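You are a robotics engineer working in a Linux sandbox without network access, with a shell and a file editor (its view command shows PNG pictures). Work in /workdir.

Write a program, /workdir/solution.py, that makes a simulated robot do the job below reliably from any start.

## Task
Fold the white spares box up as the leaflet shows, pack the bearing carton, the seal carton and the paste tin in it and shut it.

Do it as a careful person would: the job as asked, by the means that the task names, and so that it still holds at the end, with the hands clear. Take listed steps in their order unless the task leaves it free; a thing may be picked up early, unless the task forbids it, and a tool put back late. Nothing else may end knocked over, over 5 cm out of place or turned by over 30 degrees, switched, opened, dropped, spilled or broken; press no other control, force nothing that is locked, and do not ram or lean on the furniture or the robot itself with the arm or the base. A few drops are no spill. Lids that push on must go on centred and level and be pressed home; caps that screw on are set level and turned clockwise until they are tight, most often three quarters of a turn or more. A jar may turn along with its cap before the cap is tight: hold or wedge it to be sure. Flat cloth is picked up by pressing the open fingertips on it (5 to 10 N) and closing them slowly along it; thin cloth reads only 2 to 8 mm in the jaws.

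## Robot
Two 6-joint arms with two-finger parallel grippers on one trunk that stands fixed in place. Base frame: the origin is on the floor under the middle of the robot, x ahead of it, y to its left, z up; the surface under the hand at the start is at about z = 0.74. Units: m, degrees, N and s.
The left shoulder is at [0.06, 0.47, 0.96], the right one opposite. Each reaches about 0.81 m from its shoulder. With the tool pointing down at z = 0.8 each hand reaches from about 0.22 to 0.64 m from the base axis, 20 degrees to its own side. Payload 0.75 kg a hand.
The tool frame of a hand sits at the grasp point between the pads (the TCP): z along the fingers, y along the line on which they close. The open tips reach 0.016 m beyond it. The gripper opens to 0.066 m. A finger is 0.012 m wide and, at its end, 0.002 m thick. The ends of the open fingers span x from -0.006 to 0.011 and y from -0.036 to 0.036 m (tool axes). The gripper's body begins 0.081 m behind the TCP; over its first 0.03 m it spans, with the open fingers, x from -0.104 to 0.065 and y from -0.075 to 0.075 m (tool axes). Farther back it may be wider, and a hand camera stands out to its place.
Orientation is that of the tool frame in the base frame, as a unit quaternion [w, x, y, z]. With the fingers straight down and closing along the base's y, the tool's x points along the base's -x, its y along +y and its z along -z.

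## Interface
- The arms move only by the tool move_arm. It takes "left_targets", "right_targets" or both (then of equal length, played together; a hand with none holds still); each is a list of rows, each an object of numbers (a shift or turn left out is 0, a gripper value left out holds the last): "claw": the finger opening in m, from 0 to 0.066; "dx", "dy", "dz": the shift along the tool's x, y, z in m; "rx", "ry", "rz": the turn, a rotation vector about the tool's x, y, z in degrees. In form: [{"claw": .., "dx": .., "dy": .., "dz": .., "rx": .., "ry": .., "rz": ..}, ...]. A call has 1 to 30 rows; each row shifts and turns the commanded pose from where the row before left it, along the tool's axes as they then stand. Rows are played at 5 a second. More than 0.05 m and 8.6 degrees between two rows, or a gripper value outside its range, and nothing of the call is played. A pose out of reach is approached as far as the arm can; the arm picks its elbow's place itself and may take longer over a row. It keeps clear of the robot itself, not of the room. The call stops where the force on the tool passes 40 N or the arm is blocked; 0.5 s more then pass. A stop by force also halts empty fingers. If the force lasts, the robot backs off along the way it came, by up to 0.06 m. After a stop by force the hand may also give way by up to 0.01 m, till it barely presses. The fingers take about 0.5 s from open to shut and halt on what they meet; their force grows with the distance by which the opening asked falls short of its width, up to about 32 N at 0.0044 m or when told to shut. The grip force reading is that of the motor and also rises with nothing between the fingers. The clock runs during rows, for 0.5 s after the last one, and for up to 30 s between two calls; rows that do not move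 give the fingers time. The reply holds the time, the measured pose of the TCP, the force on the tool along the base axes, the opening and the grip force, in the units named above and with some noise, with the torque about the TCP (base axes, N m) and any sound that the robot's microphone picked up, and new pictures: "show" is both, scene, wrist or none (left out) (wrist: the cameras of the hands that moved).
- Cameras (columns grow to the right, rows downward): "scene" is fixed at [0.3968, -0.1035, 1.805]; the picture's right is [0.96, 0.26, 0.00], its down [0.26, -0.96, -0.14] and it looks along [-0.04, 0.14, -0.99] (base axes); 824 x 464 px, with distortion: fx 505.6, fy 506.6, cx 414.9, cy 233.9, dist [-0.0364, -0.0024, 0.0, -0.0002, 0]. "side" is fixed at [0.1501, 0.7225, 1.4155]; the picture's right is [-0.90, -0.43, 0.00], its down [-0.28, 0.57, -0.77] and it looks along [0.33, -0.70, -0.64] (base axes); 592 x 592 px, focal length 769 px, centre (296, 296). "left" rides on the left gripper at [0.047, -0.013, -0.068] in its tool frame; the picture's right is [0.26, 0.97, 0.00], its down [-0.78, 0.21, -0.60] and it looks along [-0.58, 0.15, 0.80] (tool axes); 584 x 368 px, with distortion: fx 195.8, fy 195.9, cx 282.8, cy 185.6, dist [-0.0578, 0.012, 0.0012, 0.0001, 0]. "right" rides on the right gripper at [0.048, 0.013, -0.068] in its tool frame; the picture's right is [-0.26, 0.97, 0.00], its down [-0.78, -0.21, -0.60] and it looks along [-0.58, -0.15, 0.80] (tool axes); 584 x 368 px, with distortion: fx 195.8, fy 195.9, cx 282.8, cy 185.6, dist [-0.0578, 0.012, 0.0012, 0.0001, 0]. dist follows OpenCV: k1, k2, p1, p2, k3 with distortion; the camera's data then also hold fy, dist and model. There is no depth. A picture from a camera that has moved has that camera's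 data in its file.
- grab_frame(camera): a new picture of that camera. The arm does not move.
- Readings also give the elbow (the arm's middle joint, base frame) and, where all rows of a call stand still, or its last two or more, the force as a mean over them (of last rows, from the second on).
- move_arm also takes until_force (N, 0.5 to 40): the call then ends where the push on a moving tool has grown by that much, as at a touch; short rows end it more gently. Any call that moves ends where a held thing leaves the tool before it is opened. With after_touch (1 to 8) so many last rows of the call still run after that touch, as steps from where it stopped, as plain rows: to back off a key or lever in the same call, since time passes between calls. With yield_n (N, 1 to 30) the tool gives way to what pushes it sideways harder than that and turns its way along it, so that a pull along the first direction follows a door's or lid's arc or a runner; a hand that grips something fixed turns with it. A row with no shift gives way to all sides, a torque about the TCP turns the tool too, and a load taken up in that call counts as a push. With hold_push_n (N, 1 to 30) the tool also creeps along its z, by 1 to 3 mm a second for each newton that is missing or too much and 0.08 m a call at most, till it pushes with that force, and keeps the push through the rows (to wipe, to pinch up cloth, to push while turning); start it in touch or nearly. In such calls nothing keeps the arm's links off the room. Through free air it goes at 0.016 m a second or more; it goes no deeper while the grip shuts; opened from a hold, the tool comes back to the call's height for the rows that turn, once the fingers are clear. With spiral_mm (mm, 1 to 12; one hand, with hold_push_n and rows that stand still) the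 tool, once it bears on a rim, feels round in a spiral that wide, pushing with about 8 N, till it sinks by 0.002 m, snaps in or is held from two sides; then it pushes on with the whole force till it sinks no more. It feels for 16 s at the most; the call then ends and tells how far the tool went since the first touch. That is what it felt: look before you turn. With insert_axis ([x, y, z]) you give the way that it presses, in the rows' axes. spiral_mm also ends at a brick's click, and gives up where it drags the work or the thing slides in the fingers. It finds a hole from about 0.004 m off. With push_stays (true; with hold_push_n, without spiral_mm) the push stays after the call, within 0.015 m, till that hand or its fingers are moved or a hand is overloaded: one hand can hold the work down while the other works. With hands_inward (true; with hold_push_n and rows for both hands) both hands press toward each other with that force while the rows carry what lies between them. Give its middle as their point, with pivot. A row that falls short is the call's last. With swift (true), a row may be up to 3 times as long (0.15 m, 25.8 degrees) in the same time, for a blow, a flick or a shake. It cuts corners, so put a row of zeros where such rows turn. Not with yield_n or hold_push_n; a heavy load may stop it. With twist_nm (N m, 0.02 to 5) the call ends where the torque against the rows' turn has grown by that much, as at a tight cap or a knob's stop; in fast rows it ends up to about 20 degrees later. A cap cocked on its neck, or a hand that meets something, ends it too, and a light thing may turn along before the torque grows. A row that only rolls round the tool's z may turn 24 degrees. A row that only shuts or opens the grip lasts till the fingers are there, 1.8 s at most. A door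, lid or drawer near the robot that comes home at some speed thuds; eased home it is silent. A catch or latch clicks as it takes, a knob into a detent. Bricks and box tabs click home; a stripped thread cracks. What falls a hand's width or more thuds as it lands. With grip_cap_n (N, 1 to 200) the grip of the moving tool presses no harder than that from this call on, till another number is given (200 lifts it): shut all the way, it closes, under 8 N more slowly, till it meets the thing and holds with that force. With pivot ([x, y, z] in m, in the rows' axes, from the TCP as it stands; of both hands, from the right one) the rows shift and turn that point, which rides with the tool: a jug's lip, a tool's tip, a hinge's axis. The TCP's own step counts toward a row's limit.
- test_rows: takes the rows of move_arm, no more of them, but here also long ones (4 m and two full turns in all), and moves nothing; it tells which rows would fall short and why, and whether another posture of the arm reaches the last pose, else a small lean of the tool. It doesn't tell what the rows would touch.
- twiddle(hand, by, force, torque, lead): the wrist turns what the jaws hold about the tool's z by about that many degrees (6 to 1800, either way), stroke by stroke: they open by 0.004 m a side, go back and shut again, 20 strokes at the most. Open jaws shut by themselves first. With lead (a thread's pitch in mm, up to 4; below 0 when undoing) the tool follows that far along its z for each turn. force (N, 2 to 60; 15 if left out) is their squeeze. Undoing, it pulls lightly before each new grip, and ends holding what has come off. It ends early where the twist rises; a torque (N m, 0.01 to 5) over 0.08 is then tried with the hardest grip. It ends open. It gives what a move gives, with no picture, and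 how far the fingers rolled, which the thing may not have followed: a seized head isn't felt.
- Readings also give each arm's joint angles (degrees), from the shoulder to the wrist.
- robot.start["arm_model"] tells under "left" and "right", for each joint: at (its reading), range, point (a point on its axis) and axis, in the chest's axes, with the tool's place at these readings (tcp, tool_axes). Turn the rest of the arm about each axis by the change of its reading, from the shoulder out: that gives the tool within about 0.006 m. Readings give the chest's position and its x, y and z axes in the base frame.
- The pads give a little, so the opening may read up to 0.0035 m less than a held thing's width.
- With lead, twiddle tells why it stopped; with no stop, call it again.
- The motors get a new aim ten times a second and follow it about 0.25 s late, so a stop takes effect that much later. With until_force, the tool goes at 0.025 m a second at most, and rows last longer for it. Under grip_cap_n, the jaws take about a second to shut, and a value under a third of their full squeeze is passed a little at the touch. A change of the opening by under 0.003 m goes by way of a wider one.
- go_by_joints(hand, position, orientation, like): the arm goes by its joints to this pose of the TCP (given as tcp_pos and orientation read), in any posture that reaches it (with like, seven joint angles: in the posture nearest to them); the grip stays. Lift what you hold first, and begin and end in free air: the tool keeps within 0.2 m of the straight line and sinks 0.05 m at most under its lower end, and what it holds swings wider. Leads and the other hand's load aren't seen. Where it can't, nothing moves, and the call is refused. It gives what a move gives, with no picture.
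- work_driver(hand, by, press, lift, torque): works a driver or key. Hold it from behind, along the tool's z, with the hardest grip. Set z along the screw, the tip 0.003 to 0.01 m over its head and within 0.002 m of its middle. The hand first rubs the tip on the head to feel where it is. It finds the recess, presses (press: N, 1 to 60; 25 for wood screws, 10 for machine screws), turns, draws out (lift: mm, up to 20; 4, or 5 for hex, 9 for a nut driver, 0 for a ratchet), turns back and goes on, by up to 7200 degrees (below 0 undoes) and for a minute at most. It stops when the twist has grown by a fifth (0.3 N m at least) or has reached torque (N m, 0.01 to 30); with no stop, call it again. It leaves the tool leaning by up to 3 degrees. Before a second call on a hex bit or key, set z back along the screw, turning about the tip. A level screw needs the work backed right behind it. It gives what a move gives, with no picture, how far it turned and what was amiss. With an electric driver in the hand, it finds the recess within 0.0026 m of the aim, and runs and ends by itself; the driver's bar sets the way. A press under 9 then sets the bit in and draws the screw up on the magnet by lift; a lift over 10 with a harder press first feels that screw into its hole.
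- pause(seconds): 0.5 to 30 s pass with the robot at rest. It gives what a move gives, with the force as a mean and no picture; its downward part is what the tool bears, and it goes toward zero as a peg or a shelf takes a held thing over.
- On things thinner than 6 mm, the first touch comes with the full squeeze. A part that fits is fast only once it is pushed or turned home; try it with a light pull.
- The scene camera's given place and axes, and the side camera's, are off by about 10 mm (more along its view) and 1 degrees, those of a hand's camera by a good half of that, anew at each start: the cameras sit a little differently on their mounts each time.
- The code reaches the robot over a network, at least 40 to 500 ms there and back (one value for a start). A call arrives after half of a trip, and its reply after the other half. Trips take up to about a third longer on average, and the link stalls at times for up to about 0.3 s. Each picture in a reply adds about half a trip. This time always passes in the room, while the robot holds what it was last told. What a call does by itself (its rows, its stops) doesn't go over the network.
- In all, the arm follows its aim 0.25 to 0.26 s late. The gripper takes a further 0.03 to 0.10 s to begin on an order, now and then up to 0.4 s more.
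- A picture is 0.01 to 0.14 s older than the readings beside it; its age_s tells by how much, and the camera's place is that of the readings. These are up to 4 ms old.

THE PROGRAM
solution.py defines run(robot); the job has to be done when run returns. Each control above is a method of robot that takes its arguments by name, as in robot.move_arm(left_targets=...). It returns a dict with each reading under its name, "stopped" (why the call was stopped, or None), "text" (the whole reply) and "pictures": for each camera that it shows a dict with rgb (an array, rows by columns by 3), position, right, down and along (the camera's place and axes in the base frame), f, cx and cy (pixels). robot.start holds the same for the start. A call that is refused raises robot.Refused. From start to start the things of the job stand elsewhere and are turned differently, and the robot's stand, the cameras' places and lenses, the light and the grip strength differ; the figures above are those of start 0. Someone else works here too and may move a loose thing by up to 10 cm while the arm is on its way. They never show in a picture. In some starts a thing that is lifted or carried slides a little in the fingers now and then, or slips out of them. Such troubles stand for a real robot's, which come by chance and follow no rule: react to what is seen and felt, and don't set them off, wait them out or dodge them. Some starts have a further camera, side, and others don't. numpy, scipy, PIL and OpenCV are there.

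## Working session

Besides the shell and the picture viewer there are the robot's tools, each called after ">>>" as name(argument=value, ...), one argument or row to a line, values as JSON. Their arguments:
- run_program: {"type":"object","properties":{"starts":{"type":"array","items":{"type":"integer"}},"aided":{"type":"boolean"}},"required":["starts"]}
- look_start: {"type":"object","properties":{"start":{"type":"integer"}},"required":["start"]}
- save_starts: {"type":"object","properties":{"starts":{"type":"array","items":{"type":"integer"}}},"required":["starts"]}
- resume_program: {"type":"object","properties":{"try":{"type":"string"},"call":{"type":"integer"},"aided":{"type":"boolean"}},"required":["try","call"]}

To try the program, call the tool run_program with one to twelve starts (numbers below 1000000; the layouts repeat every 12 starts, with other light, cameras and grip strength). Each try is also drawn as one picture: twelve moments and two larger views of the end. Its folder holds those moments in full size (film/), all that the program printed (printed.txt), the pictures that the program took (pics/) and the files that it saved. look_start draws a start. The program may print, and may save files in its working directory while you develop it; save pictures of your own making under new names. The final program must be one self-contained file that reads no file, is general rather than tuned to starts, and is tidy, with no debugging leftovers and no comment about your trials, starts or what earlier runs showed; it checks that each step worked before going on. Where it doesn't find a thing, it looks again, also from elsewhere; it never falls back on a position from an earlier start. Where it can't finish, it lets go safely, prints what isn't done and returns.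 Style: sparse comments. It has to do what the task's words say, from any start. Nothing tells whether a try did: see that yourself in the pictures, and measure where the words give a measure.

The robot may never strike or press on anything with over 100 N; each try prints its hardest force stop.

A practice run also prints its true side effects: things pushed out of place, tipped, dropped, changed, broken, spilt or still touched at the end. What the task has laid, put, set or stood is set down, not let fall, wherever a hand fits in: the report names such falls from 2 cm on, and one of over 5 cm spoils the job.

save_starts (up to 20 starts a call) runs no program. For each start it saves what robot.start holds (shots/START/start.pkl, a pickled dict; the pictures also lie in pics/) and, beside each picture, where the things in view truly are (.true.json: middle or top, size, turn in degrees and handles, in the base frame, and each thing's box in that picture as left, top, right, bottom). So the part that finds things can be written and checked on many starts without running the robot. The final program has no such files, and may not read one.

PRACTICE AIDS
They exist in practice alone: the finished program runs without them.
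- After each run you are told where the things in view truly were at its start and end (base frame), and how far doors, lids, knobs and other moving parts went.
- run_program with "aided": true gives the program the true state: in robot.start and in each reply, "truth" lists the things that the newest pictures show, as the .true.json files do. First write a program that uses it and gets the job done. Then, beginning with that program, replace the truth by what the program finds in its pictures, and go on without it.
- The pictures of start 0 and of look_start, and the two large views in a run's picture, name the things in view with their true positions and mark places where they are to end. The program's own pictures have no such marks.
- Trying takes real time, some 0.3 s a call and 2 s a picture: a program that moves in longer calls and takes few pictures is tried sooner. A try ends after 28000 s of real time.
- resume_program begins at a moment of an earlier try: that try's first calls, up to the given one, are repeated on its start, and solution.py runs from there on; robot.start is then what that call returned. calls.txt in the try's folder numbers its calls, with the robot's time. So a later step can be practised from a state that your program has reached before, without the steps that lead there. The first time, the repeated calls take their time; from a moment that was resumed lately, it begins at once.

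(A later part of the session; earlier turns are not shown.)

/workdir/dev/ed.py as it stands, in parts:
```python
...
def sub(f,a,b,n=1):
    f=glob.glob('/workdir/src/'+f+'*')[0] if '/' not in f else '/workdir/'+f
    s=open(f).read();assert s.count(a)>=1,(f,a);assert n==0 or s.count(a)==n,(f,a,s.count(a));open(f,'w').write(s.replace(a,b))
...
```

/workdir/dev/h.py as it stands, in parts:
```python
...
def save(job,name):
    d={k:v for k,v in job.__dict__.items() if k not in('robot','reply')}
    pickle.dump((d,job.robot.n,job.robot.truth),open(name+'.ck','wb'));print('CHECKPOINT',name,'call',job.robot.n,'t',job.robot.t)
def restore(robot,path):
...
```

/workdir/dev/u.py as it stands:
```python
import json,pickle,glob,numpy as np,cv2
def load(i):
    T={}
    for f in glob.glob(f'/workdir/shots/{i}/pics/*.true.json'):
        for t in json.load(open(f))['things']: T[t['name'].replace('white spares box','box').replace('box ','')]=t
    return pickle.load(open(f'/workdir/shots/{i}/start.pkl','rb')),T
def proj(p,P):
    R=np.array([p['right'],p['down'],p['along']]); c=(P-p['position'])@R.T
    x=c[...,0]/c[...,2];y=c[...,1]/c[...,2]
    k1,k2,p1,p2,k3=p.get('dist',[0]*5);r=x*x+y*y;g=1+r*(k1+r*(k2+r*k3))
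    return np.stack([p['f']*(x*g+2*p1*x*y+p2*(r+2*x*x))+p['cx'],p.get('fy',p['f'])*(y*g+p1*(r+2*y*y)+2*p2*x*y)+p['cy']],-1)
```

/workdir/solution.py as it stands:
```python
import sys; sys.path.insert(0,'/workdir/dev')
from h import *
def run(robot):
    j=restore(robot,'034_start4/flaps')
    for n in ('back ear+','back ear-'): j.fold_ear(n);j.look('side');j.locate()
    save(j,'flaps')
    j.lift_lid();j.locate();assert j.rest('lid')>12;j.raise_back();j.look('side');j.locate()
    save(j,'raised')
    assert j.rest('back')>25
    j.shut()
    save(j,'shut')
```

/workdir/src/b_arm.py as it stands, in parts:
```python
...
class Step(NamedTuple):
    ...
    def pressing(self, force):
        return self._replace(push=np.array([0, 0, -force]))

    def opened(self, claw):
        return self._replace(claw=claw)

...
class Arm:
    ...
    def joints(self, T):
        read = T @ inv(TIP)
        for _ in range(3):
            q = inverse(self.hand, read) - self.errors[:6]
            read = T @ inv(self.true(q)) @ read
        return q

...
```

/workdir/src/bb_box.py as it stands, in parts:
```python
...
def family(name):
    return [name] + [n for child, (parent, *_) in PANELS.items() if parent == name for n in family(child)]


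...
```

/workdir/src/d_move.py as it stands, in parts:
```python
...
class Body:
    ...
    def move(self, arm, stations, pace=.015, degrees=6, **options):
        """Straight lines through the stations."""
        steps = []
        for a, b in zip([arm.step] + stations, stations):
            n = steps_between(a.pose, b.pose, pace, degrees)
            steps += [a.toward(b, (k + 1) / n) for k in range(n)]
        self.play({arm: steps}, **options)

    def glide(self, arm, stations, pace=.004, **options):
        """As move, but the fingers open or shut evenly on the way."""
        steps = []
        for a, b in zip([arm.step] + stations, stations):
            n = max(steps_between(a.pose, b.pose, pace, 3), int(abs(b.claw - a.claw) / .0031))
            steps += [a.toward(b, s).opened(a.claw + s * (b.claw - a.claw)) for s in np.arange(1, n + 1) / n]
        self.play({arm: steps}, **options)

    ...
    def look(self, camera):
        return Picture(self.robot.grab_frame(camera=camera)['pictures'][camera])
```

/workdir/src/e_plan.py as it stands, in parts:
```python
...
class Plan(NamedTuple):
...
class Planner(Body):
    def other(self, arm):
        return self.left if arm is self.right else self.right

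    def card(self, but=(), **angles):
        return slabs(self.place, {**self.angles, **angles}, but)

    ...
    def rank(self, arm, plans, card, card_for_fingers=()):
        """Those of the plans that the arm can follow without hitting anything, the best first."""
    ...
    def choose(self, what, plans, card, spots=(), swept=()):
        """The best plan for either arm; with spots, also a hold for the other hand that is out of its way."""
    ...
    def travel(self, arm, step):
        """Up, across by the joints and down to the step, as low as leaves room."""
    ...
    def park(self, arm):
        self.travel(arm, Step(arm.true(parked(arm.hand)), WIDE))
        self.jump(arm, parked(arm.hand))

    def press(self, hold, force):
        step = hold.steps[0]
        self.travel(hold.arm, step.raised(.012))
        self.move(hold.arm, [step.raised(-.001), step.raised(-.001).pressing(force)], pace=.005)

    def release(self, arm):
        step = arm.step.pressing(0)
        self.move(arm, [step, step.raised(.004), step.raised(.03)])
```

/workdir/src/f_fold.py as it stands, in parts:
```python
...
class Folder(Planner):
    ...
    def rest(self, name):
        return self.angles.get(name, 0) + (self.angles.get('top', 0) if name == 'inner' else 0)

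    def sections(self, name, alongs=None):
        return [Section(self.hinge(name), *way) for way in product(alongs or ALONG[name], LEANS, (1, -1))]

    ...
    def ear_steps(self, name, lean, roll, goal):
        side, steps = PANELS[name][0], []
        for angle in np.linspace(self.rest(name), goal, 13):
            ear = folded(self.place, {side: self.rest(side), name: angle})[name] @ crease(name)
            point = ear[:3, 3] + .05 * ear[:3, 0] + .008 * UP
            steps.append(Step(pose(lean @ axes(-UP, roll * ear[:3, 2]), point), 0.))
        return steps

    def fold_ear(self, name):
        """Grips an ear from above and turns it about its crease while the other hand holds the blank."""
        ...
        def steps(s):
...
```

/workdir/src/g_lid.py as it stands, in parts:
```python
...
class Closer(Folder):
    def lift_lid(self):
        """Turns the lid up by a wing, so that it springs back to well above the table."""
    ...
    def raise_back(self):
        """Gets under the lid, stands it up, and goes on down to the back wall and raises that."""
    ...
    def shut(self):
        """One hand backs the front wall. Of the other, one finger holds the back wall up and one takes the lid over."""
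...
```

```bash
cd /workdir && cat src/f_fold.py src/g_lid.py
```

```text
# ---------------------------------------------------------------- folding

FLAP = {'side': 50.5, 'wing': 41.9, 'tuck': 42.5, 'inner': 51.5}
ALONG = {'side+': (-60, -30, 0, 30, 60), 'side-': (-60, -30, 0, 30, 60), 'wing-': (-10, 15, 40),
         'wing+': (10, -15, -40), 'tuck': (-45, 0, 45), 'inner': (-12, 0, 12)}
HALF = CARD / MM / 2
LEANS = range(-40, 41, 10)


def heading(degrees):
    return np.array([np.cos(np.radians(degrees)), np.sin(np.radians(degrees))])


def outside(radius, angle):
    """A point on a flap's outer face, in the cross section of its crease."""
    return radius * heading(angle) + HALF * heading(angle - 90)


def moment(angle, rest):
    return .0058 * np.clip(angle - rest, 0, 9 + .4 * angle)


class Section(NamedTuple):
    """A cross section of a crease, and how a hand stands in it. Lengths in mm, outward and up from the crease."""
    hinge: np.ndarray
    along: float
    lean: float
    roll: float

    @property
    def cost(self):
        return .3 * abs(self.lean) + .015 * self.lean ** 2 + .05 * abs(self.along)

    def step(self, point, tilt, opening=0, finger=0, push=(0, 0)):
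        """The inner (-1) or outer (1) fingertip at the point, the hand tilted in over the parent panel."""
        R = self.hinge[:3, :3]
        hand = rot('y', -np.radians(tilt)) @ rot('x', np.radians(self.lean)) @ axes(-UP, [self.roll, 0, 0])
        at = carry(self.hinge, np.array([point[0], self.along, point[1]]) * MM)
        return corner(R @ hand, opening * MM, finger * self.roll, at)._replace(push=R @ [push[0], 0, push[1]])


def span(length, foot, tilt, angle):
    """The opening at which the outer finger meets a flap while the inner one stands `foot` inside the crease."""
    inner = np.array([-foot, HALF + 2 * heading(tilt)[1]])
    if angle - tilt > 85:
        return (HALF - inner @ heading(angle - 90)) / heading(angle - tilt)[1]
    return (outside(length, angle) - inner) @ heading(tilt - 5)


def pinch_path(length, rest, top, goal):
    """Where the inner finger stands, and the tilts, openings and angles of a flap that is pinched and tilted up."""
    first = -3.2 if rest < 35 else 5
    foot = min(8 if rest < 1 else 44, 62 - span(length, 0, first, rest))
    tilts = np.linspace(first, top, 5)
    across = length * heading(rest - first)[1] + foot * (heading(tilts)[1] - heading(first)[1])
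    angles = tilts + np.degrees(np.arcsin(np.minimum(across / length, .93)))
    last = goal if rest > 55 else top + 84 if rest > 25 else angles[-1]
    return foot, [(t, span(length, foot, t, a), a) for t, a in zip(np.r_[tilts, top], np.r_[angles, last])]


def stroke_steps(section, length, rest, goal, tilt):
    """The outer finger's pad hooks a flap's edge and takes it up; then its tip lays it over."""
    def at(angle, back=(0, 0)):
        bite = min(np.interp(angle, [100, 150], [14, 9]), outside(length, angle)[1] - 1)
        point = outside(length - 1.5, angle) - bite * heading(max(angle, 85 + tilt)) + back
        extra = np.interp(angle, [135, 160], [0, .35])
        force = (.85 * moment(angle, rest) + extra) / ((length - bite * (angle > 90)) * MM)
        push = force * (heading(angle + 90) if angle > 90 else heading(180) / heading(angle)[1])
        return section.step(point, tilt, np.interp(angle, [80, 150], [66, 16]), 1, push)

    return [at(rest, (7, 25)), at(rest, (7, 0))] + [at(a) for a in np.linspace(rest, goal, 13)]


class Folder(Planner):
    def hinge(self, name):
        H = on_table(self.place) @ crease(name)
        return H @ pose(p=[-.00325, 0, 0]) if name == 'inner' else H

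    def rest(self, name):
        return self.angles.get(name, 0) + (self.angles.get('top', 0) if name == 'inner' else 0)

    def sections(self, name, alongs=None):
        return [Section(self.hinge(name), *way) for way in product(alongs or ALONG[name], LEANS, (1, -1))]

    def pinch(self, name, goal=172):
        """One finger holds the blank down beside the crease, the other takes the flap up by its edge."""
        length, rest, plans = FLAP[name.strip('+-')], self.rest(name), []
        flat = rest < 4
        for top in (40, 33, 26) if rest > 55 else (33, 26) if flat else (47, 40, 33, 26):
            foot, path = pinch_path(length, rest, top, goal)
            plans += [Plan(s.cost - top, [s.step((-foot, HALF), t, o, -1) for t, o, _ in path], (s, foot, path))
                      for s in self.sections(name)]
        plan, _ = self.choose(name, plans, self.card(family(name)))
        arm, (section, foot, path) = plan.arm, plan.detail
        self.trace(name, arm, section[1:], foot, path[-1])

        def at(tilt, opening, up=-1, force=17, inward=0):
            return section.step((-foot, HALF + up), tilt, opening, -1, (-inward, -force))

        def nip(tilt, opening, squeeze=8 if flat else 5):
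            return at(tilt, opening, force=force, inward=4).opened((opening - squeeze) * MM)

        first, width, _ = path[0]
        wide, force = min(66, width + 4), 17
        self.travel(arm, at(first, wide, 12 + length * heading(rest)[1], 0))
        self.peek(arm)
        self.move(arm, [at(first, wide, force=0), at(first, wide)], pace=.005)
        self.move(arm, [nip(first, width).pressing(17)] * 4 + [nip(first, width)] * 2, grip_cap_n=12 if flat else 7)
        self.trace(name, arm)
        for k in range(4):
            (t0, o0, _), (t1, o1, _) = path[k:k + 2]
            force -= np.clip(norm(arm.force) - 28, 0, 3)
            n = int(max((t1 - t0) / (1 if flat else 2), (o0 - o1) / 2)) + 1
            self.move(arm, [nip(t, o) for t, o in np.linspace((t0, o0), (t1, o1), n + 1)[1:]])
            self.trace(name, arm)
        top, last, _ = path[-1]
        if last + 3 < arm.opening / MM < span(length, foot, top, top + 52):
            self.move(arm, [nip(top, o, 2.5) for o in np.arange(last, arm.opening / MM, 3.05)[::-1]], grip_cap_n=200)
            self.trace(name, arm)
        self.glide(arm, [at(t, min(66, o + 2), 0, 9, 1) for t, o, _ in path[4:0:-1]] + [at(first, 66, 4, 0)],
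                   pace=.008, grip_cap_n=200)
        self.park(arm)

    def stroke(self, name, goal):
        """Lays a side over, so far that it springs back to upright, while the other hand holds the floor."""
        length, rest = FLAP['side'], self.rest(name)
        plans = [Plan(s.cost + abs(tilt), stroke_steps(s, length, rest, goal, tilt), (s, tilt))
                 for s in self.sections(name) for tilt in (0, -12)]
        away = -np.sign(PANELS[name][1][0])
        spots = [(away * x, y, .1 * x) for x in (0, 40) for y in (-60, 0, 60)]
        plan, hold = self.choose(name, plans, self.card(family(name)), spots, self.card(**{name: 150}))
        arm, steps = plan.arm, plan.steps
        self.trace(name, arm, plan.detail[0][1:], plan.detail[1], hold.detail)
        self.press(hold, 16)
        self.travel(arm, steps[0])
        self.peek(arm)
        for k in range(1, 15, 2):
            self.glide(arm, steps[k:k + 2], pace=.005)
            self.trace(name, arm)
        for _ in range(4):
            short = arm.tip[2, 3] - arm.step.pose[2, 3]
            if short < .001 or norm(arm.force) > 31:
                break
            self.move(arm, [arm.step._replace(push=arm.step.push - min(5, 1 + short / MM) * UP)])
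            self.trace(name, arm)
        self.move(arm, [s.pressing(0) for s in steps[:6:-1] + [steps[7].raised(.04)]], pace=.01)
        self.park(arm)
        self.release(hold.arm)
        self.park(hold.arm)

    def ear_steps(self, name, lean, roll, goal):
        side, steps = PANELS[name][0], []
        for angle in np.linspace(self.rest(name), goal, 13):
            ear = folded(self.place, {side: self.rest(side), name: angle})[name] @ crease(name)
            point = ear[:3, 3] + .05 * ear[:3, 0] + .008 * UP
            steps.append(Step(pose(lean @ axes(-UP, roll * ear[:3, 2]), point), 0.))
        return steps

    def fold_ear(self, name):
        """Grips an ear from above and turns it about its crease while the other hand holds the blank."""
        leans = [(0, 0)] + list(product((-50, 50), (4, 8, 12)))
        plans = [Plan(3 * lean - goal, self.ear_steps(name, aim(azimuth, lean, 0) @ aim(azimuth, 0, 0).T, roll, goal), (azimuth, lean, roll, goal))
                 for (azimuth, lean), roll, goal in product(leans, (1, -1), (169, min(168, self.rest(name) + 120)))]
        end = -np.sign(PANELS[name][1][1])
        spots = [(x, end * y, .1 * y) for x in (-40, 0, 40) for y in (45, 110)[:1 if self.rest('front') > 5 else 2]]
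        plan, hold = self.choose(name, plans, self.card(), spots)
        arm, steps = plan.arm, plan.steps
        self.trace(name, arm, plan.detail, hold.detail)
        self.press(hold, 14)
        self.travel(arm, steps[0].opened(.04))
        self.peek(arm)
        self.glide(arm, [steps[0]] * 3)
        for k in (1, 5, 9):
            self.move(arm, steps[k:k + 4])
            self.trace(name, arm)
        self.move(arm, steps[-1:] * 8)
        goal = plan.detail[-1]
        back = int(np.ceil(12 * (.6 * goal - self.rest(name)) / (goal - self.rest(name))))
        self.move(arm, steps[back:][::-1])
        self.glide(arm, [arm.step.opened(.035)] * 3)
        self.park(arm)
        self.release(hold.arm)
        self.park(hold.arm)

    def roll_front(self):
        """Raises the front wall from below, rolls the inner wall over the ears and nips it till its tabs click."""
        def steps(s):
            under = [s.step((116, 30), -36)] + [s.step(r * heading(a) + [HALF, 0], tilt, push=f * heading(a + 90)) for r, a, tilt, f in (
                (114, -.5, -36, 0), (101, 0, -36, 0), (92, 15, -38, 1), (78, 30, -44, 1), (58, 42, -48, 2), (40, 56, -48, 2), (36, 70, -48, 3), (38, 82, -48, 4))]
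            over = [s.step(point, tilt, opening, -1, push) for point, tilt, opening, push in (
                ((7, 54), -48, 20, (-4, 0)), ((-3, 72), -50, 32, (-3, 0)), ((-16, 79), -50, 44, (-3, 0)), ((-29, 68), -42, 46, (-2, -3)),
                ((-35, 53), -25, 44, (-2, -4)), ((-36, 38), -8, 41, (-1, -5)), ((-32, 23), -4, 35, (0, -7)),
                ((-24, 12), -2, 27, (0, -7)), ((-7, 11), 0, 8.5, (0, -5)))]
            return under + over

        plans = [Plan(s.cost, steps(s), s) for s in self.sections('front', (-25, -35)) if s.roll > 0]
        swept = self.card(front=90, top=45, inner=45)
        spots = [(x, y, .4 * abs(x - 30) - .3 * y) for x in (-30, 0, 15, 30, 45) for y in (-50, -40, -30, -20)]
        plan, hold = self.choose('front wall', plans, self.card(family('front')), spots, swept)
        arm = plan.arm
        self.trace('front', arm, plan.detail[1:], hold.detail)
        self.press(hold, 17)
        self.travel(arm, plan.steps[0])
        self.peek(arm)
        for k in range(1, 18, 4):
            self.glide(arm, plan.steps[k:k + 4])
            self.trace('front', arm, full=True)
        self.grip(arm, .0085)
        self.release(hold.arm)
        self.press_top(arm, hold.arm)
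        self.move(arm, [arm.step.pressing(0).opened(.03)] * 3 + [arm.step.pressing(0).opened(.03).raised(.06)])
        self.park(arm)

    def press_top(self, nipper, arm):
        """Presses on the top of the nipped front wall, which sinks its tabs into their slots."""
        B = on_table(self.place)
        self.move(nipper, [nipper.step.pressing(0)] * 2)
        x, y, _ = carry(inv(B), nipper.tip[:3, 3]) + [0, nipper.opening / 2 - .0065, 0]
        standing, plans = balls(nipper, nipper.tip, nipper.opening)[1], []
        for along, lean, roll in product((-.07, -.055, .055, .07), range(-50, 51, 10), (90, -90)):
            step = corner(B[:3, :3] @ aim(0, lean, roll), 0., 0, carry(B, [along, y, .055]))
            gap = apart(balls(arm, np.array([step.pose, step.raised(.04).pose]), [0, 0])[1], standing)
            if gap > .012:
                plans.append(Plan(.3 * abs(lean) + 1000 * max(0, .035 - gap), [step], (along * 1000, lean, roll)))
        plan = self.rank(arm, plans, self.card(front=90, top=90, inner=90))[0]
        step = plan.steps[0]
        self.trace('top', arm, plan.detail, x * 1000, y * 1000)
        self.travel(arm, step.raised(.03).shifted(-.1 * B[:3, 1]))
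        self.move(arm, [step.raised(.03), step.raised(.01)])
        self.settle(arm)
        self.peek(arm)
        self.trace('top', nipper, full=True)
        for force in (0, 8, 16, 21, 25):
            self.move(arm, [step.pressing(force)] * 2, pace=.004)
            self.trace('top', arm, full=True)
            if norm(arm.force) > 32:
                break
        self.grip(nipper, 0.)
        self.trace('top', nipper, full=True)
        self.release(arm)
        self.move(arm, [arm.step.shifted(-.1 * B[:3, 1])])
        self.park(arm)

    def slide(self, name, place):
        """Takes the blank to another place by a side that stands up."""
        motions = [blend(on_table(self.place), on_table(place), s) @ inv(on_table(self.place)) for s in np.linspace(0, 1, 7)]
        rest, plans = self.rest(name), []
        for s in self.sections(name):
            step = s.step(35 * heading(rest), (rest - 90) / 2)
            plans.append(Plan(s.cost, [step._replace(pose=M @ step.pose) for M in motions], s))
        plan, _ = self.choose(name, plans, [])
        arm, first, last = plan.arm, plan.steps[0], plan.steps[-1]
        self.trace(name, arm, plan.detail[1:])
        self.travel(arm, first.opened(.04))
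        self.glide(arm, [first, first, first.raised(.002)])
        self.move(arm, [s.raised(.002) for s in plan.steps], pace=.006, degrees=2)
        self.trace(name, arm)
        self.move(arm, [last] + [last.opened(.04)] * 3)
        self.park(arm)


# ---------------------------------------------------------------- the lid

def on_lid(back, lid, radius):
    return 51.5 * heading(back) + outside(radius, back + lid)


class Closer(Folder):
    def lift_lid(self):
        """Turns the lid up by a wing, so that it springs back to well above the table."""
        def at(angle):
            return folded(self.place, {'lid': angle})['lid']

        plans, rest = [], self.rest('lid') + self.rest('back')
        for m, lean, roll in product((1, -1), (30, 38, 46), (1, -1)):
            inward = np.radians(self.rest('wing+' if m > 0 else 'wing-') - 87)
            grip = pose(rot('x', np.radians(lean)) @ rot('y', -m * inward) @ axes(-UP, [roll, 0, 0]), [m * (.084 - .025 * inward), -.21, .026])
            plans.append(Plan(0, [Step(at(a) @ grip, 0.) for a in np.linspace(rest, 64, 7)] + [Step(at(32) @ grip, 0.)], (m, lean, roll)))
        plan, _ = self.choose('lid', plans, self.card())
        arm, steps = plan.arm, plan.steps
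        self.trace('lid', arm, plan.detail)
        self.travel(arm, steps[0].opened(.04))
        self.glide(arm, [steps[0]] * 3)
        self.move(arm, steps[:7], pace=.006)
        self.trace('lid', arm, full=True)
        self.move(arm, steps[5:3:-1] + steps[7:], pace=.006)
        self.glide(arm, [arm.step.opened(.03)] * 3)
        self.move(arm, [arm.step.shifted(-.05 * arm.step.pose[:3, 2])])
        self.park(arm)

    def raise_back(self):
        """Gets under the lid, stands it up, and goes on down to the back wall and raises that."""
        def steps(s):
            first = self.rest('back') + self.rest('lid')
            under = min(50, (on_lid(0, first, 152.5)[1] - 4) / heading(65)[1]) * heading(65)
            edge = [on_lid(.12 * (a - first), a - .12 * (a - first), 152.5) - under for a in np.linspace(first, 65, 4)]
            lid = [(point, 0, 0) for point in [edge[0] + [55, 0]] + edge + [on_lid(9, 68, 70)]]
            wall = [(r * heading(a) + [HALF, 0], f, a) for r, a, f in ((72, 32, 1), (58, 42, 2), (40, 56, 2), (36, 70, 3), (38, 88, 5))]
            return [s.step(point, -48, push=f * heading(a + 90)) for point, f, a in lid + wall]

        plans = [Plan(s.cost, steps(s), s) for s in self.sections('back', (0,))]
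        spots = [(x, y, .5 * y + .2 * abs(x)) for x in (-25, 0, 25) for y in (-10, 10, 25)]
        plan, hold = self.choose('back wall', plans, self.card(family('back')), spots, self.card(back=90, lid=38))
        arm, steps = plan.arm, plan.steps
        self.trace('lid', arm, plan.detail[1:], hold.detail)
        self.press(hold, 17)
        self.travel(arm, steps[0])
        for k in range(1, 11, 2):
            self.move(arm, steps[k:k + 2], pace=.006)
            self.trace('lid', arm, full=True)
        self.move(arm, [s.pressing(0) for s in steps[:-5:-1]] + [plan.detail.step((170, 45), -48)], pace=.008)
        self.park(arm)
        self.release(hold.arm)
        self.park(hold.arm)

    def shut(self):
        """One hand backs the front wall. Of the other, one finger holds the back wall up and one takes the lid over."""
        def steps(s):
            return [s.step(point, tilt, opening, 1, push) for point, tilt, opening, push in (
                ((130, 34), -48, 0, (0, 0)), ((40, 34), -48, 0, (0, 0)), ((14, 36), -48, 0, (-3, 0)), ((3, 40), -48, 0, (-6, 0)),
                ((6, 42), -50, 13, (-6, 0)), ((3, 42), -50, 30, (-6, 0)), ((3, 42), -50, 62, (-6, 0)), ((4, 42), -36, 62, (-5, 0)),
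                ((5, 42), -24, 62, (-4, -1)), ((3, 42), -16, 62, (-5, -2)), ((2, 42), -9, 62, (-6, -4)), ((2, 42), -9, 62, (-6, -14)))]

        plan, _ = self.choose('lid', [Plan(s.cost, steps(s), s) for s in self.sections('back', (0,))],
                              self.card(family('back')))
        stop, _ = self.choose('front wall', [Plan(s.cost, [s.step((15, 40), -42), s.step((2, 40), -42)], s)
                                             for s in self.sections('front', (0,))], self.card())
        self.trace('lid', plan.arm, plan.detail[1:], stop.detail[1:])
        self.travel(stop.arm, stop.steps[0])
        self.move(stop.arm, stop.steps[1:], pace=.004)
        arm = plan.arm
        self.travel(arm, plan.steps[0])
        for step in plan.steps[1:]:
            self.glide(arm, [step], pace=.005)
            self.trace('lid', arm, full=True)
        self.release(arm)
        self.trace('lid', arm, full=True)
        self.move(arm, [arm.step.raised(.06)])
        self.trace('lid', arm, full=True)
```

```bash
cd /workdir && cat src/j_job.py dev/h.py dev/dry.py
```

```text
# ---------------------------------------------------------------- the job

class Job(Closer):
    def scene(self):
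        picture = self.look('scene')
        picture.pose = self.scene_pose
        return picture

    def survey(self):
        for arm in self.arms:
            self.jump(arm, parked(arm.hand))
        picture = self.look('scene')
        place, score = find_blank(picture)
        self.place, share = fit_blank(picture, place, (8, 6, 4, 4))
        B = on_table(self.place)
        self.scene_pose, _ = fit_camera(picture, carry(B, EDGE_POINTS), EDGE_ALONG @ B[:3, :3].T, picture.given,
                                        (6, 4, 2, 2), (.012, .012))
        print('blank', self.place, score, share)

    def anchor(self):
        """Shifts the frame that the scene camera set so that it agrees with the arms."""
        shift = np.mean([arm.errors[9:11] for arm in self.arms], 0)
        for xy in (self.left.errors[9:11], self.right.errors[9:11], self.place[:2], self.scene_pose[:2, 3]):
            xy -= shift

    def calibrate(self, arm):
        B = on_table(self.place)
        points, along = carry(B, EDGE_POINTS), EDGE_ALONG @ B[:3, :3].T
        s = SIDE[arm.hand]
        spots = {'left': [(0, 120, 130, 10, 0, -50), (90, 110, 50, 15, 40, 0), (-70, 110, 60, 20, -50, -90), (-60, -60, 50, 40, 0, -130),
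                          (80, -60, 50, 40, 0, 30), (60, 60, 70, 30, -30, 100), (-30, 150, 40, 5, 0, 40)],
                 'right': [(0, -150, 130, 10, 0, -50), (90, -260, 50, 15, 40, 0), (-70, -250, 60, 20, -50, -90), (-60, 60, 50, 40, 0, -130),
                           (80, 60, 50, 40, 0, 30), (80, -110, 60, 25, -40, 100), (-60, -110, 40, 5, 0, 40)]}[arm.hand]
        views, finger_views = [], []
        for x, y, z, lean, skew, roll in spots:
            p = carry(B, np.array([x, y, z]) * MM)
            out = p - shoulder(arm.hand)
            azimuth = np.degrees(np.arctan2(out[1], out[0]))
            choices = [pose(aim(azimuth + s * skew, more, s * (roll + skew)), p) for more in range(lean, 51, 5)]
            choices = [T for T in choices if arm.reaches(T) and arm.joints(T)[2] > .7]
            if not choices:
                continue
            self.swing(arm, arm.joints(pose(p=[0, 0, .03]) @ choices[0]), WIDE)
            self.move(arm, [Step(choices[0], WIDE)] * 3)
            picture = self.look(arm.hand)
            if arm.mount is None:
                arm.mount = inv(forward(arm.hand, arm.q) @ TIP) @ picture.given
            wide = (30, 20, 12) if len(views) < 3 else (14,)
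            _, fingers = fit_camera(picture, *finger_edges(arm.opening), arm.eye(), wide + (8, 4, 2), (.01, .01), True)
            _, found = fit_camera(picture, points, along, arm.tip @ arm.eye(), wide + (8, 5, 3, 2))
            if len(fingers[0]) > 30:
                finger_views.append((picture, fingers))
            if len(found[0]) > 60:
                views.append((picture, arm.q, found))
                e = fit_arm(arm, views, finger_views)
            print(arm.hand, len(fingers[0]), len(found[0]), round(e, 2))
            self.move(arm, [arm.step.raised(.03)])
        print(np.degrees(arm.errors[:9]).round(2), (arm.errors[9:15] * 1e3).round(1), np.degrees(arm.errors[15:18]).round(2), (arm.errors[18:] * 1e3).round(1))
"""dev harness: loads src, counts calls, checkpoints"""
import glob,pickle,os,time
for _f in sorted(glob.glob('/workdir/src/*.py')): exec(compile(open(_f).read(),_f,'exec'))
np.set_printoptions(precision=1,suppress=True,linewidth=170)
class Spy:
    def __init__(s,r): s.r=r;s.start=r.start;s.Refused=r.Refused;s.n=0;s.truth={};s.t=0;s.fresh=set()
    def __getattr__(s,k):
        f=getattr(s.r,k)
        def g(**a):
            s.n+=1;r=f(**a);s.t=r.get('t',s.t)
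            if r.get('truth'): s.fresh=set()
            for t in r.get('truth') or []:
                n=t['name'].replace('white spares box','box').replace('box ','');s.truth[n]=t;s.fresh.add(n)
            for l in r['text'].split('\n'):
                if not l.startswith(('t:','left_','right_','chest','taken','stops so')) and 'allow a turn' not in l: print('   [%d] %s'%(s.n,l[:200]))
            s.bad=s.__dict__.get('bad',0)+('out of reach' in r['text'])
            assert s.bad<4
            return r
        return g
def save(job,name):
    d={k:v for k,v in job.__dict__.items() if k not in('robot','reply')}
    pickle.dump((d,job.robot.n,job.robot.truth),open(name+'.ck','wb'));print('CHECKPOINT',name,'call',job.robot.n,'t',job.robot.t)
def restore(robot,path):
    job=Job(Spy(robot));d,n,tr=pickle.load(open('/workdir/runs/'+path+'.ck','rb'));job.__dict__.update(d);job.robot.n=n;job.robot.truth=tr;job.note(robot.start)
    for a in job.arms: a.__dict__.setdefault('step',Step(a.__dict__.get('goal'),a.claw))
    job.__dict__.setdefault('angles',{})
    if 'off' not in job.__dict__: job.off=on_table(job.place)@inv(on_table(raw_place(job)))
    p=job.place.copy();job.anchor();job.off=pose(p=np.r_[(job.place-p)[:2],0])@job.off
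    for h in job.arms: job.jump(h,parked(h.hand))
    job.locate()
    return job
SHORT={'right side':'Sn','left side':'Sf','right front ear':'Efn','left front ear':'Eff','right back ear':'Ebn','left back ear':'Ebf','front wall':'F','wall top':'T','inner wall':'I','back wall':'B','lid':'L','right lid wing':'Wn','left lid wing':'Wf','lid flap':'K'}
def tell(job,tag='',arm=None):
    T=job.robot.truth;b=T.get('box');s=''
    if b: s='box %d,%d,%d %d t%s '%(*np.round(np.array(b['centre'])*1e3-[0,0,740]),b['yaw']%360-180,b['tilt'])+' '.join('%s%s=%.1f'%(v,'' if k in job.robot.fresh else '?',T[k]['now']) for k,v in SHORT.items() if k in T and abs(T[k]['now'])>1.5)
    if arm:
        Bi=inv(on_table(job.place));s+=' | tip %s err %s op %.1f g %.0f F %s'%(carry(Bi,arm.tip[:3,3])*1e3,Bi[:3,:3]@(arm.tip-arm.step.pose)[:3,3]*1e3,arm.opening*1e3,job.reply[arm.hand+'_gripper_force'],arm.force.round())
    print(job.robot.n,tag,s)
import sys
if os.path.basename(os.path.dirname(os.getcwd()))=='runs': sys.stdout=open('log.txt','w',buffering=1)
def flap_pose(j,arm,hinge,out,sgn):
    """returns f(u,z,tilt,claw,which): finger A (inner) tip at u,z ; tilt>0 leans hand inward"""
    B=on_table(j.place);o=np.array([*out,0.]);H=np.array([*hinge,0.])*MM
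    def f(u,z,tilt,claw,which=-1,along=0,lean=0):
        t=np.radians(tilt);y=o*np.cos(t)+np.array([0,0,np.sin(t)]);zz=o*np.sin(t)-np.array([0,0,np.cos(t)])
        a=np.cross([0,0,1],o);l=np.radians(lean);zz=zz*np.cos(l)+a*np.sin(l)
        p=H+o*u*MM+[0,0,z*MM]-which*y*claw*MM/2+a*along*MM
        return (B@pose(axes(zz,y*sgn),p),claw*MM)
    return f
_note=Body.note
def note(self,reply):
    r=_note(self,reply)
    if os.path.basename(os.path.dirname(os.getcwd()))=='runs':
        with open('joints.txt','a') as f:
            for a in self.arms:
                if a.command is not None: print(getattr(self.robot,'n',0),SIDE[a.hand],*inverse(a.hand,a.command),*a.q,*a.force,*reply[a.hand+'_moment'],*a.way,file=f)
    return r
Body.note=note

NAMES={'right side':'side-','left side':'side+','right front ear':'front ear-','left front ear':'front ear+','right back ear':'back ear-','left back ear':'back ear+','front wall':'front','wall top':'top','inner wall':'inner','back wall':'back','lid':'lid','right lid wing':'wing-','left lid wing':'wing+','lid flap':'tuck'}
def raw_place(job):
    T=job.robot.truth;b=T['box'];x0=np.r_[b['centre'][:2],np.radians(b['yaw']%360-180)]
    ks=[k for k in('right side','left side','front wall','back wall') if k in job.robot.fresh or not job.robot.fresh]
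    P=np.array([crease(NAMES[k])[:3,3] for k in ks]+[[0,0,0]]);Q=np.array([T[k]['pivot'] for k in ks]+[b['centre']])
    return least_squares(lambda x:np.r_[(carry(on_table(x),P)-Q)[:,:2].ravel(),(x[2]-x0[2])*.06],x0).x
def cheat(job):
    B=job.off@on_table(raw_place(job));job.place=np.r_[B[:2,3],np.arctan2(B[1,0],B[0,0])]
    job.angles={v:job.robot.truth[k]['now'] for k,v in NAMES.items() if k in job.robot.truth}
def _trace(j,name,arm,*more,full=False):
    T=j.robot.truth;A={v:T[k]['now'] for k,v in NAMES.items() if k in T}
    if more: print('\n%d'%j.robot.n,name,arm.hand,*[np.round(np.array(m,float)).astype(int) for m in more],end=': ');return
    e=on_table(j.place)[:3,:3].T@(arm.tip-arm.step.pose)[:3,3]*1e3
    if full: j.look('side');print();tell(j,'',arm);return
    print('%.0f o%.0f e%d,%d,%d F%.0f |'%(A.get(name,0)+(A.get('top',0) if name=='inner' else 0),arm.opening*1e3,*e.round(),norm(arm.force)),end=' ')
def _locate(j):
    p=j.place.copy();j.look('scene');cheat(j);print('-> shift',(j.place-p)*[1e3,1e3,57],end=' ');tell(j)
Job.trace=_trace;Job.peek=lambda j,arm:j.look(arm.hand);Job.locate=_locate
Job.furniture=[(pose(p=[.77,-.15,.85]),np.array([.1,.25,.15]))]
"""dry run of solution.py on a kinematic stub"""
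import sys,runpy,json,glob
sys.path.insert(0,'/workdir/dev')
from h import *
from u import load
class Fake:
    Refused=RuntimeError
    def __init__(s,i):
        s.s,_=load(i);s.truth=[t for f in glob.glob(f'/workdir/shots/{i}/pics/*.true.json') for t in json.load(open(f))['things']]
        s.T={h:forward(h,parked(h)) for h in SIDE};s.q={h:parked(h) for h in SIDE};s.c={h:WIDE for h in SIDE};s.t=0;s.start=s.reply()
    def reply(s):
        r=dict(t=s.t,text='t:',stopped=None,truth=s.truth,pictures=s.s['pictures'])
        for h in SIDE:
            q=s.q[h];d=np.degrees(q);d[[0,3,5]]*=-SIDE[h]
            r.update({h+'_orientation':[1,0,0,0],h+'_joint angles':np.insert(d,2,0),h+'_tcp_pos':forward(h,q)[:3,3],h+'_opening':s.c[h],h+'_contact_force':[0,0,0],h+'_moment':[0,0,0],h+'_gripper_force':0})
        return r
    def follow(s,h):
        c=inverse(h,s.T[h]);m,w=drag(c);s.q[h]=np.clip(s.q[h],c+m-w,c+m+w)
    def move_arm(s,**k):
        for h in SIDE:
            for w in k.get(h+'_targets',[]):
                s.T[h]=s.T[h]@pose(turn(np.radians([w.get(a,0) for a in('rx','ry','rz')])),[w.get(a,0) for a in('dx','dy','dz')]);s.c[h]=w.get('claw',s.c[h]);s.t+=.2;s.follow(h)
        return s.reply()
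    def go_by_joints(s,hand,position,orientation,like):
        s.T[hand]=pose(Rotation.from_quat(np.roll(orientation,-1)).as_matrix(),position);s.follow(hand);return s.reply()
    def grab_frame(s,camera): return s.reply()
    def pause(s,seconds): return s.reply()
def fake(fn,f):
    old=getattr(Job,fn)
    def g(j,*a): old(j,*a);f(j,*a)
    setattr(Job,fn,g)
Job.locate=lambda j:None
fake('pinch',lambda j,n:j.angles.update({n:{0:5,5:30,30:70}.get(j.angles.get(n,0),70)}))
fake('stroke',lambda j,n,g:j.angles.update({n:88,**{e:-40 for e in family(n)[1:]}}))
fake('fold_ear',lambda j,n:j.angles.update({n:82}))
fake('roll_front',lambda j:j.angles.update(front=90,top=90,inner=90))
fake('raise_back',lambda j:j.angles.update(back=45,lid=33));fake('lift_lid',lambda j:j.angles.update(lid=15))
fake('slide',lambda j,n,p:setattr(j,'place',p))
import io,contextlib
b=io.StringIO()
try:
    with contextlib.redirect_stdout(b): runpy.run_path('/workdir/solution.py')['run'](Fake(int(sys.argv[1]) if len(sys.argv)>1 else 4))
finally: print('\n'.join(b.getvalue().split('\n')[-int(os.environ.get('N',4)):]))
```

```bash
cd /workdir && cat dev/ed.py dev/l dev/m dev/mont.py; PYTHONPATH=dev python3 - <<'E'
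from ed import *
sub('f_',"for x in (-40, 0, 40) for y in (45, 110)[:1 if self.rest('front') > 5 else 2]]","for x in (-50, -25, 0, 25, 50) for y in (30, 45, 110)[:2 if self.rest('front') > 5 else 3]]")
E
N=300 python3 dev/dry.py 2>&1 | grep -E 'ear|lid|Error|Failed' | cut -c1-150 | head -20; rm -f *.ck
```

```text
import glob
def sub(f,a,b,n=1):
    f=glob.glob('/workdir/src/'+f+'*')[0] if '/' not in f else '/workdir/'+f
    s=open(f).read();assert s.count(a)>=1,(f,a);assert n==0 or s.count(a)==n,(f,a,s.count(a));open(f,'w').write(s.replace(a,b))
def cut(f,a,b,new):
    f=glob.glob('/workdir/src/'+f+'*')[0] if '/' not in f else '/workdir/'+f
    s=open(f).read();i=s.index(a);k=s.index(b,i+1) if b else len(s);open(f,'w').write(s[:i]+new+s[k:])
#!/bin/bash
# last n logs
for d in $(ls -dt /workdir/runs/* | sort | tail -${1:-1}); do echo "== $d"; sed "s/tip \[[^]]*\]//" $d/log.txt; done; date
#!/bin/bash
/workdir/dev/l ${1:-1} | grep . | sed -E 's/ (Ef.|S.|F|T|I)\??=[0-9.]+//g; s/\.[0-9]//g; s/ +/ /g; s/; the commanded pose is now the measured one//' | cut -c1-260
"""mont.py run cam1,cam2 cols width [first last]"""
import sys,glob,cv2,numpy as np,os
d=sorted(glob.glob('/workdir/runs/*'))[-1] if sys.argv[1]=='-' else glob.glob('/workdir/runs/*'+sys.argv[1])[0]
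cams=sys.argv[2].split(',');cols=int(sys.argv[3]);W=int(sys.argv[4])
fs=[f for f in sorted(glob.glob(d+'/pics/*.png'),key=lambda f:int(os.path.basename(f).split('_')[0])) if f[:-4].split('_')[-1] in cams]
if len(sys.argv)>5: fs=eval('fs[%s]'%sys.argv[5]) if ':' in sys.argv[5] else [fs[int(k)] for k in sys.argv[5].split(',')]
ims=[]
for f in fs:
    im=cv2.imread(f)
    if os.environ.get('CROP') and f[:-4].split('_')[-1] in('side','scene'):
        a,b,c,e=map(int,os.environ['CROP'].split(','));im=im[b:e,a:c]
    im=cv2.resize(im,(W,W*im.shape[0]//im.shape[1]),interpolation=cv2.INTER_CUBIC if W>im.shape[1] else cv2.INTER_AREA)
    cv2.putText(im,os.path.basename(f)[:-4],(3,14),0,.5,(0,0,255),1);ims.append(im)
H=max(i.shape[0] for i in ims);ims=[np.pad(i,((0,H-i.shape[0]),(0,0),(0,0))) for i in ims]
while len(ims)%cols: ims.append(ims[0]*0)
cv2.imwrite('/workdir/my/a.png',np.vstack([np.hstack(ims[k:k+cols]) for k in range(0,len(ims),cols)]));print(len(fs))
648 back ear+ right [ 50   8   1 169] [-50  45   8  60 -90]: 0 o0 e0,0,0 F0 | 0 o0 e0,0,0 F0 | 0 o0 e0,0,0 F0 | 
    for n in ('back ear+','back ear-'): j.fold_ear(n);j.look('side');j.locate()
  File "/workdir/src/f_fold.py", line 166, in fold_ear
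    raise Failed(f'no arm can get at the {what}')
h.Failed: no arm can get at the back ear-
```

```bash
cd /workdir && cat > /tmp/t.py <<'E'
import sys;sys.path.insert(0,'/workdir/dev')
from h import *
d,n,tr=pickle.load(open('/workdir/runs/034_start4/flaps.ck','rb'))
j=Job.__new__(Job);j.__dict__.update(d);print(j.place,j.angles)
for name in('back ear-','back ear+'):
  for (az,lean),roll in product([(0,0),(-50,8),(50,8),(-50,12),(50,12)],(1,-1)):
    st=j.ear_steps(name,aim(az,lean,0)@aim(az,0,0).T,roll,169)
    for arm in j.arms:
        q=np.degrees([arm.joints(s.pose) for s in st]);r=j.rank(arm,[Plan(0,st)],j.card()) if 1 else 0
        print(name,az,lean,roll,arm.hand,len(r),(q-np.degrees(LOW)).min(0).round(),(np.degrees(HIGH)-q).min(0).round())
E
python3 /tmp/t.py 2>&1 | grep -v left
```

```text
[ 0.4 -0.   0. ] {'side-': 89.0, 'side+': 89.0, 'front ear-': 89.6, 'front ear+': 89.6, 'back ear-': 84.5, 'back ear+': 79.8, 'front': 89.4, 'top': 85.9, 'inner': 93.2, 'back': -0.0, 'lid': 0.0, 'wing-': 97.1, 'wing+': 92.6, 'tuck': 98.4}
back ear- 0 0 1 right 1 [221. 140.  50. 172. 161. 152.] [115.  24.  93. 172.  60. 115.]
back ear- 0 0 -1 right 0 [222. 140.  52. 172. 160.  -2.] [115.  26.  92. 172.  62.  -7.]
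back ear- -50 8 1 right 1 [225. 141.  46. 163. 163. 159.] [112.  23.  95. 180.  56. 107.]
back ear- -50 8 -1 right 0 [225. 141.  49. 163. 163.  -2.] [112.  24.  94. 180.  57.  -8.]
back ear- 50 8 1 right 1 [221. 136.  60. 171. 148. 154.] [115.  30.  84. 172.  74. 115.]
back ear- 50 8 -1 right 0 [222. 135.  62. 171. 147.  -1.] [115.  30.  83. 172.  75.  -8.]
back ear- -50 12 1 right 1 [226. 142.  45. 159. 165. 162.] [110.  21.  96. 184.  54. 103.]
back ear- -50 12 -1 right 0 [227. 142.  47. 159. 165.  -5.] [111.  23.  95. 184.  55.  -4.]
back ear- 50 12 1 right 1 [221. 134.  64. 169. 141. 155.] [114.  32.  79. 172.  80. 115.]
back ear- 50 12 -1 right 0 [222. 133.  66. 169. 141.  -1.] [115.  32.  78. 172.  81.  -9.]
back ear+ 0 0 1 right 0 [215. 149. -12. 172. 169. 207.] [127.  -6. 111. 172.  30.  46.]
back ear+ 0 0 -1 right 0 [215. 148. -12. 172. 168.  28.] [126.  -6. 109. 172.  30. 226.]
back ear+ -50 8 1 right 0 [218. 150. -12. 164. 171. 214.] [124.  -7. 112. 180.  29.  44.]
back ear+ -50 8 -1 right 0 [218. 149. -12. 163. 170.  34.] [123.  -7. 110. 180.  29. 224.]
back ear+ 50 8 1 right 1 [215. 144.  22. 173. 156. 206.] [127.  10. 100. 171.  55.  47.]
back ear+ 50 8 -1 right 1 [215. 143.  20. 173. 155.  27.] [127.   9.  98. 171.  54. 226.]
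back ear+ -50 12 1 right 0 [220. 151. -12. 159. 172. 217.] [123.  -7. 113. 184.  28.  43.]
back ear+ -50 12 -1 right 0 [220. 150. -12. 159. 171.  37.] [122.  -7. 111. 184.  28. 222.]
back ear+ 50 12 1 right 1 [214. 141.  30. 173. 149. 205.] [127.  14.  95. 170.  64.  47.]
back ear+ 50 12 -1 right 1 [215. 141.  29. 173. 148.  26.] [127.  14.  93. 170.  63. 227.]
```

```bash
cd /workdir && PYTHONPATH=dev python3 - <<'E'
from ed import *
sub('f_',"for x in (-50, -25, 0, 25, 50) for y in (30, 45, 110)[:2 if self.rest('front') > 5 else 3]]","for x in (-40, 0, 40) for y in (45, 110) if self.rest('front') < 60]")
sub('f_',"""        self.trace(name, arm, plan.detail, hold.detail)
        self.press(hold, 14)
""","""        self.trace(name, arm, plan.detail)
        if hold:
            self.press(hold, 14)
        else:
            self.clamp(self.other(arm))
""")
sub('f_',"""        self.glide(arm, [arm.step.opened(.035)] * 3)
        self.park(arm)
        self.release(hold.arm)
        self.park(hold.arm)
""","""        self.glide(arm, [arm.step.opened(.035)] * 3)
        self.park(arm)
        self.unclamp(self.other(arm), 0 if hold else .04)

    def clamp(self, arm):
        \"\"\"Holds the tray by its finished front wall.\"\"\"
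        plans = [Plan(s.cost, [s.step((-3.3, 35), -10)]) for s in self.sections('front', (0,))]
        step = self.rank(arm, plans, self.card())[0].steps[0]
        self.travel(arm, step.opened(.04))
        self.glide(arm, [step] * 3 + [step.pressing(8)])

    def unclamp(self, arm, claw=.04):
        self.move(arm, [arm.step.pressing(0)] + [arm.step.pressing(0).opened(claw)] * 3)
        self.release(arm)
        self.park(arm)
""")
E
N=300 python3 dev/dry.py 2>&1 | grep -E 'ear|lid|Error|Failed' | cut -c1-150 | head -20; rm -f *.ck
```

```text
648 back ear+ right [ 50   4   1 169]: 0 o0 e0,0,0 F0 | 0 o0 e0,0,0 F0 | 0 o0 e0,0,0 F0 | 
672 back ear- right [  0   0   1 169]: 0 o0 e0,0,0 F0 | 0 o0 e0,0,0 F0 | 0 o0 e0,0,0 F0 | CHECKPOINT flaps call 696 t 90.40000000000074
696 lid right [ 1 38  1]: 
706 lid right [0 0 1] [   0   10   35  -60 -135]: 
732 lid right [ 0  0 -1] [0 0 1]: 
```

```bash
cd /workdir && PYTHONPATH=dev python3 - <<'E'
from ed import *
sub('g_',"""        spots = [(x, y, .5 * y + .2 * abs(x)) for x in (-25, 0, 25) for y in (-10, 10, 25)]
        plan, hold = self.choose('back wall', plans, self.card(family('back')), spots, self.card(back=90, lid=38))
""","""        plan, _ = self.choose('back wall', plans, self.card(family('back')))
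""")
sub('g_',"""plan.detail[1:], hold.detail)
        self.press(hold, 17)
""","""plan.detail[1:])
""")
sub('g_',"""        self.park(arm)
        self.release(hold.arm)
        self.park(hold.arm)
""","""        self.park(arm)
""")
E
cat > solution.py <<'E'
import sys; sys.path.insert(0,'/workdir/dev')
from h import *
def run(robot):
    j=restore(robot,'034_start4/flaps')
    for n in ('back ear+','back ear-'): j.fold_ear(n);j.look('side');j.locate()
    save(j,'flaps')
    j.clamp(j.left)
    j.lift_lid();j.look('side');j.locate();assert j.rest('lid')>9;j.raise_back();j.unclamp(j.left);j.look('side');j.locate()
    save(j,'raised')
    assert j.rest('back')>25
    j.shut()
    save(j,'shut')
E
N=300 python3 dev/dry.py 2>&1 | grep -E 'ear|lid|Error|Failed' | cut -c1-150 | head -20; rm -f *.ck
```

```text
648 back ear+ right [ 50   4   1 169]: 0 o0 e0,0,0 F0 | 0 o0 e0,0,0 F0 | 0 o0 e0,0,0 F0 | 
672 back ear- right [  0   0   1 169]: 0 o0 e0,0,0 F0 | 0 o0 e0,0,0 F0 | 0 o0 e0,0,0 F0 | CHECKPOINT flaps call 696 t 90.40000000000074
700 lid right [ 1 38  1]: 
711 lid right [0 0 1]: 
736 lid right [ 0  0 -1] [0 0 1]: 
```

>>> resume_program(
  try="034_start4",
  call=646,
  aided=true,
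)

```text
start 4: the program crashed; ended at 1460 s after 38 calls; force stops 0; side effects: spares box front is still touched; spares box inner is still touched; spares box right back ear is still touched; picture: runs/038_start4/film.png
truly, at the start (base frame, m): white spares box middle [0.407, -0.038, 0.741], turned -168.0 degrees; bearing carton middle [0.426, 0.224, 0.749], turned -112.0 degrees; white spares box inside top [0.408, -0.04, 0.743], turned -168.0 degrees; seal carton middle [0.584, 0.336, 0.749], turned 152.0 degrees; paste tin middle [0.33, 0.27, 0.749], turned -89.0 degrees; white spares box right side middle [0.297, -0.061, 0.741], turned to 0.0 degrees (shut 90.0, open 0.0); white spares box right front ear middle [0.276, 0.044, 0.741], turned to -0.0 degrees (shut 90.0, open 0.0); white spares box front wall middle [0.385, 0.067, 0.741], turned to -0.0 degrees (shut 90.0, open 0.0); white spares box right back ear middle [0.319, -0.165, 0.741], turned to 0.0 degrees (shut 90.0, open 0.0); white spares box wall top middle [0.379, 0.095, 0.741], turned to -0.0 degrees (shut 90.0, open 0.0); white spares box inner wall middle [0.374, 0.123, 0.741], turned to -0.0 degrees (shut 90.0, open 0.0); white spares box back wall middle [0.429, -0.143, 0.741], turned to -0.0 degrees (shut 90.0, open 0.0); white spares box left side middle [0.517, -0.015, 0.741], turned to 0.0 degrees (shut 90.0, open 0.0); white spares box left front ear middle [0.495, 0.09, 0.741], turned to -0.0 degrees (shut 90.0, open 0.0); white spares box right lid wing middle [0.351, -0.267, 0.741], turned to 0.0 degrees (shut 90.0, open 0.0); white spares box left back ear middle [0.539, -0.119, 0.741], turned to 0.0 degrees (shut 90.0, open 0.0)
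truly, at the end (base frame, m): white spares box middle [0.416, -0.017, 0.754], turned -177.0 degrees; bearing carton middle [0.426, 0.224, 0.749], turned -112.0 degrees; white spares box inside top [0.416, -0.018, 0.756], turned -177.0 degrees; seal carton middle [0.584, 0.336, 0.749], turned 152.0 degrees; paste tin middle [0.33, 0.27, 0.749], turned -89.0 degrees; white spares box wall top middle [0.412, 0.069, 0.793], turned to 85.7 degrees (shut 90.0, open 0.0); white spares box right back ear middle [0.355, -0.076, 0.789], turned to 126.4 degrees (shut 90.0, open 0.0); white spares box inner wall middle [0.412, 0.062, 0.769], turned to 94.8 degrees (shut 90.0, open 0.0); white spares box front wall middle [0.412, 0.068, 0.767], turned to 89.5 degrees (shut 90.0, open 0.0); white spares box right front ear middle [0.355, 0.062, 0.768], turned to 89.6 degrees (shut 90.0, open 0.0); white spares box right side middle [0.329, -0.017, 0.779], turned to 89.0 degrees (shut 90.0, open 0.0); white spares box back wall middle [0.421, -0.123, 0.77], turned to -1.4 degrees (shut 90.0, open 0.0); white spares box left back ear middle [0.477, -0.09, 0.791], turned to 85.4 degrees (shut 90.0, open 0.0); white spares box left side middle [0.502, -0.009, 0.779], turned to 91.5 degrees (shut 90.0, open 0.0); white spares box right lid wing middle [0.346, -0.229, 0.801], turned to 97.1 degrees (shut 90.0, open 0.0); white spares box lid middle [0.425, -0.224, 0.781], turned to -1.2 degrees (shut 90.0, open 0.0)
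truly, parts that move: white spares box right side turns from 90 (shut) to 0 (open) degrees: 0 at the start, 0 to 89 on the way, 89 at the end; white spares box right front ear turns from 90 (shut) to 0 (open) degrees: -0 at the start, -0 to 89.6 on the way, 89.6 at the end; white spares box front wall turns from 90 (shut) to 0 (open) degrees: -0 at the start, -0 to 89.5 on the way, 89.5 at the end; white spares box right back ear turns from 90 (shut) to 0 (open) degrees: 0 at the start, 0 to 126.4 on the way, 126.4 at the end; white spares box wall top turns from 90 (shut) to 0 (open) degrees: -0 at the start, -0 to 86.6 on the way, 85.7 at the end; white spares box inner wall turns from 90 (shut) to 0 (open) degrees: -0 at the start, -0 to 94.8 on the way, 94.8 at the end; white spares box back wall turns from 90 (shut) to 0 (open) degrees: -0 at the start, -1.6 to -0 on the way, -1.4 at the end; white spares box left side turns from 90 (shut) to 0 (open) degrees: 0 at the start, 0 to 91.6 on the way, 91.5 at the end
Traceback (most recent call last):
  File "solution.py", line 5, in run
    for n in ('back ear+','back ear-'): j.fold_ear(n);j.look('side');j.locate()
                                        ~~~~~~~~~~^^^
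  File "/workdir/src/f_fold.py", line 177, in fold_ear
    self.move(arm, steps[k:k + 4])
    ~~~~~~~~~^^^^^^^^^^^^^^^^^^^^^
  File "/workdir/src/d_move.py", line 59, in move
    self.play({arm: steps}, **options)
    ~~~~~~~~~^^^^^^^^^^^^^^^^^^^^^^^^^
  File "/workdir/src/d_move.py", line 47, in play
    raise Stopped('an arm was ' + stopped)
h.Stopped: an arm was stopped in row 8 (right hand): the arm was blocked (hand on the other arm); the commanded pose is now the measured one
```

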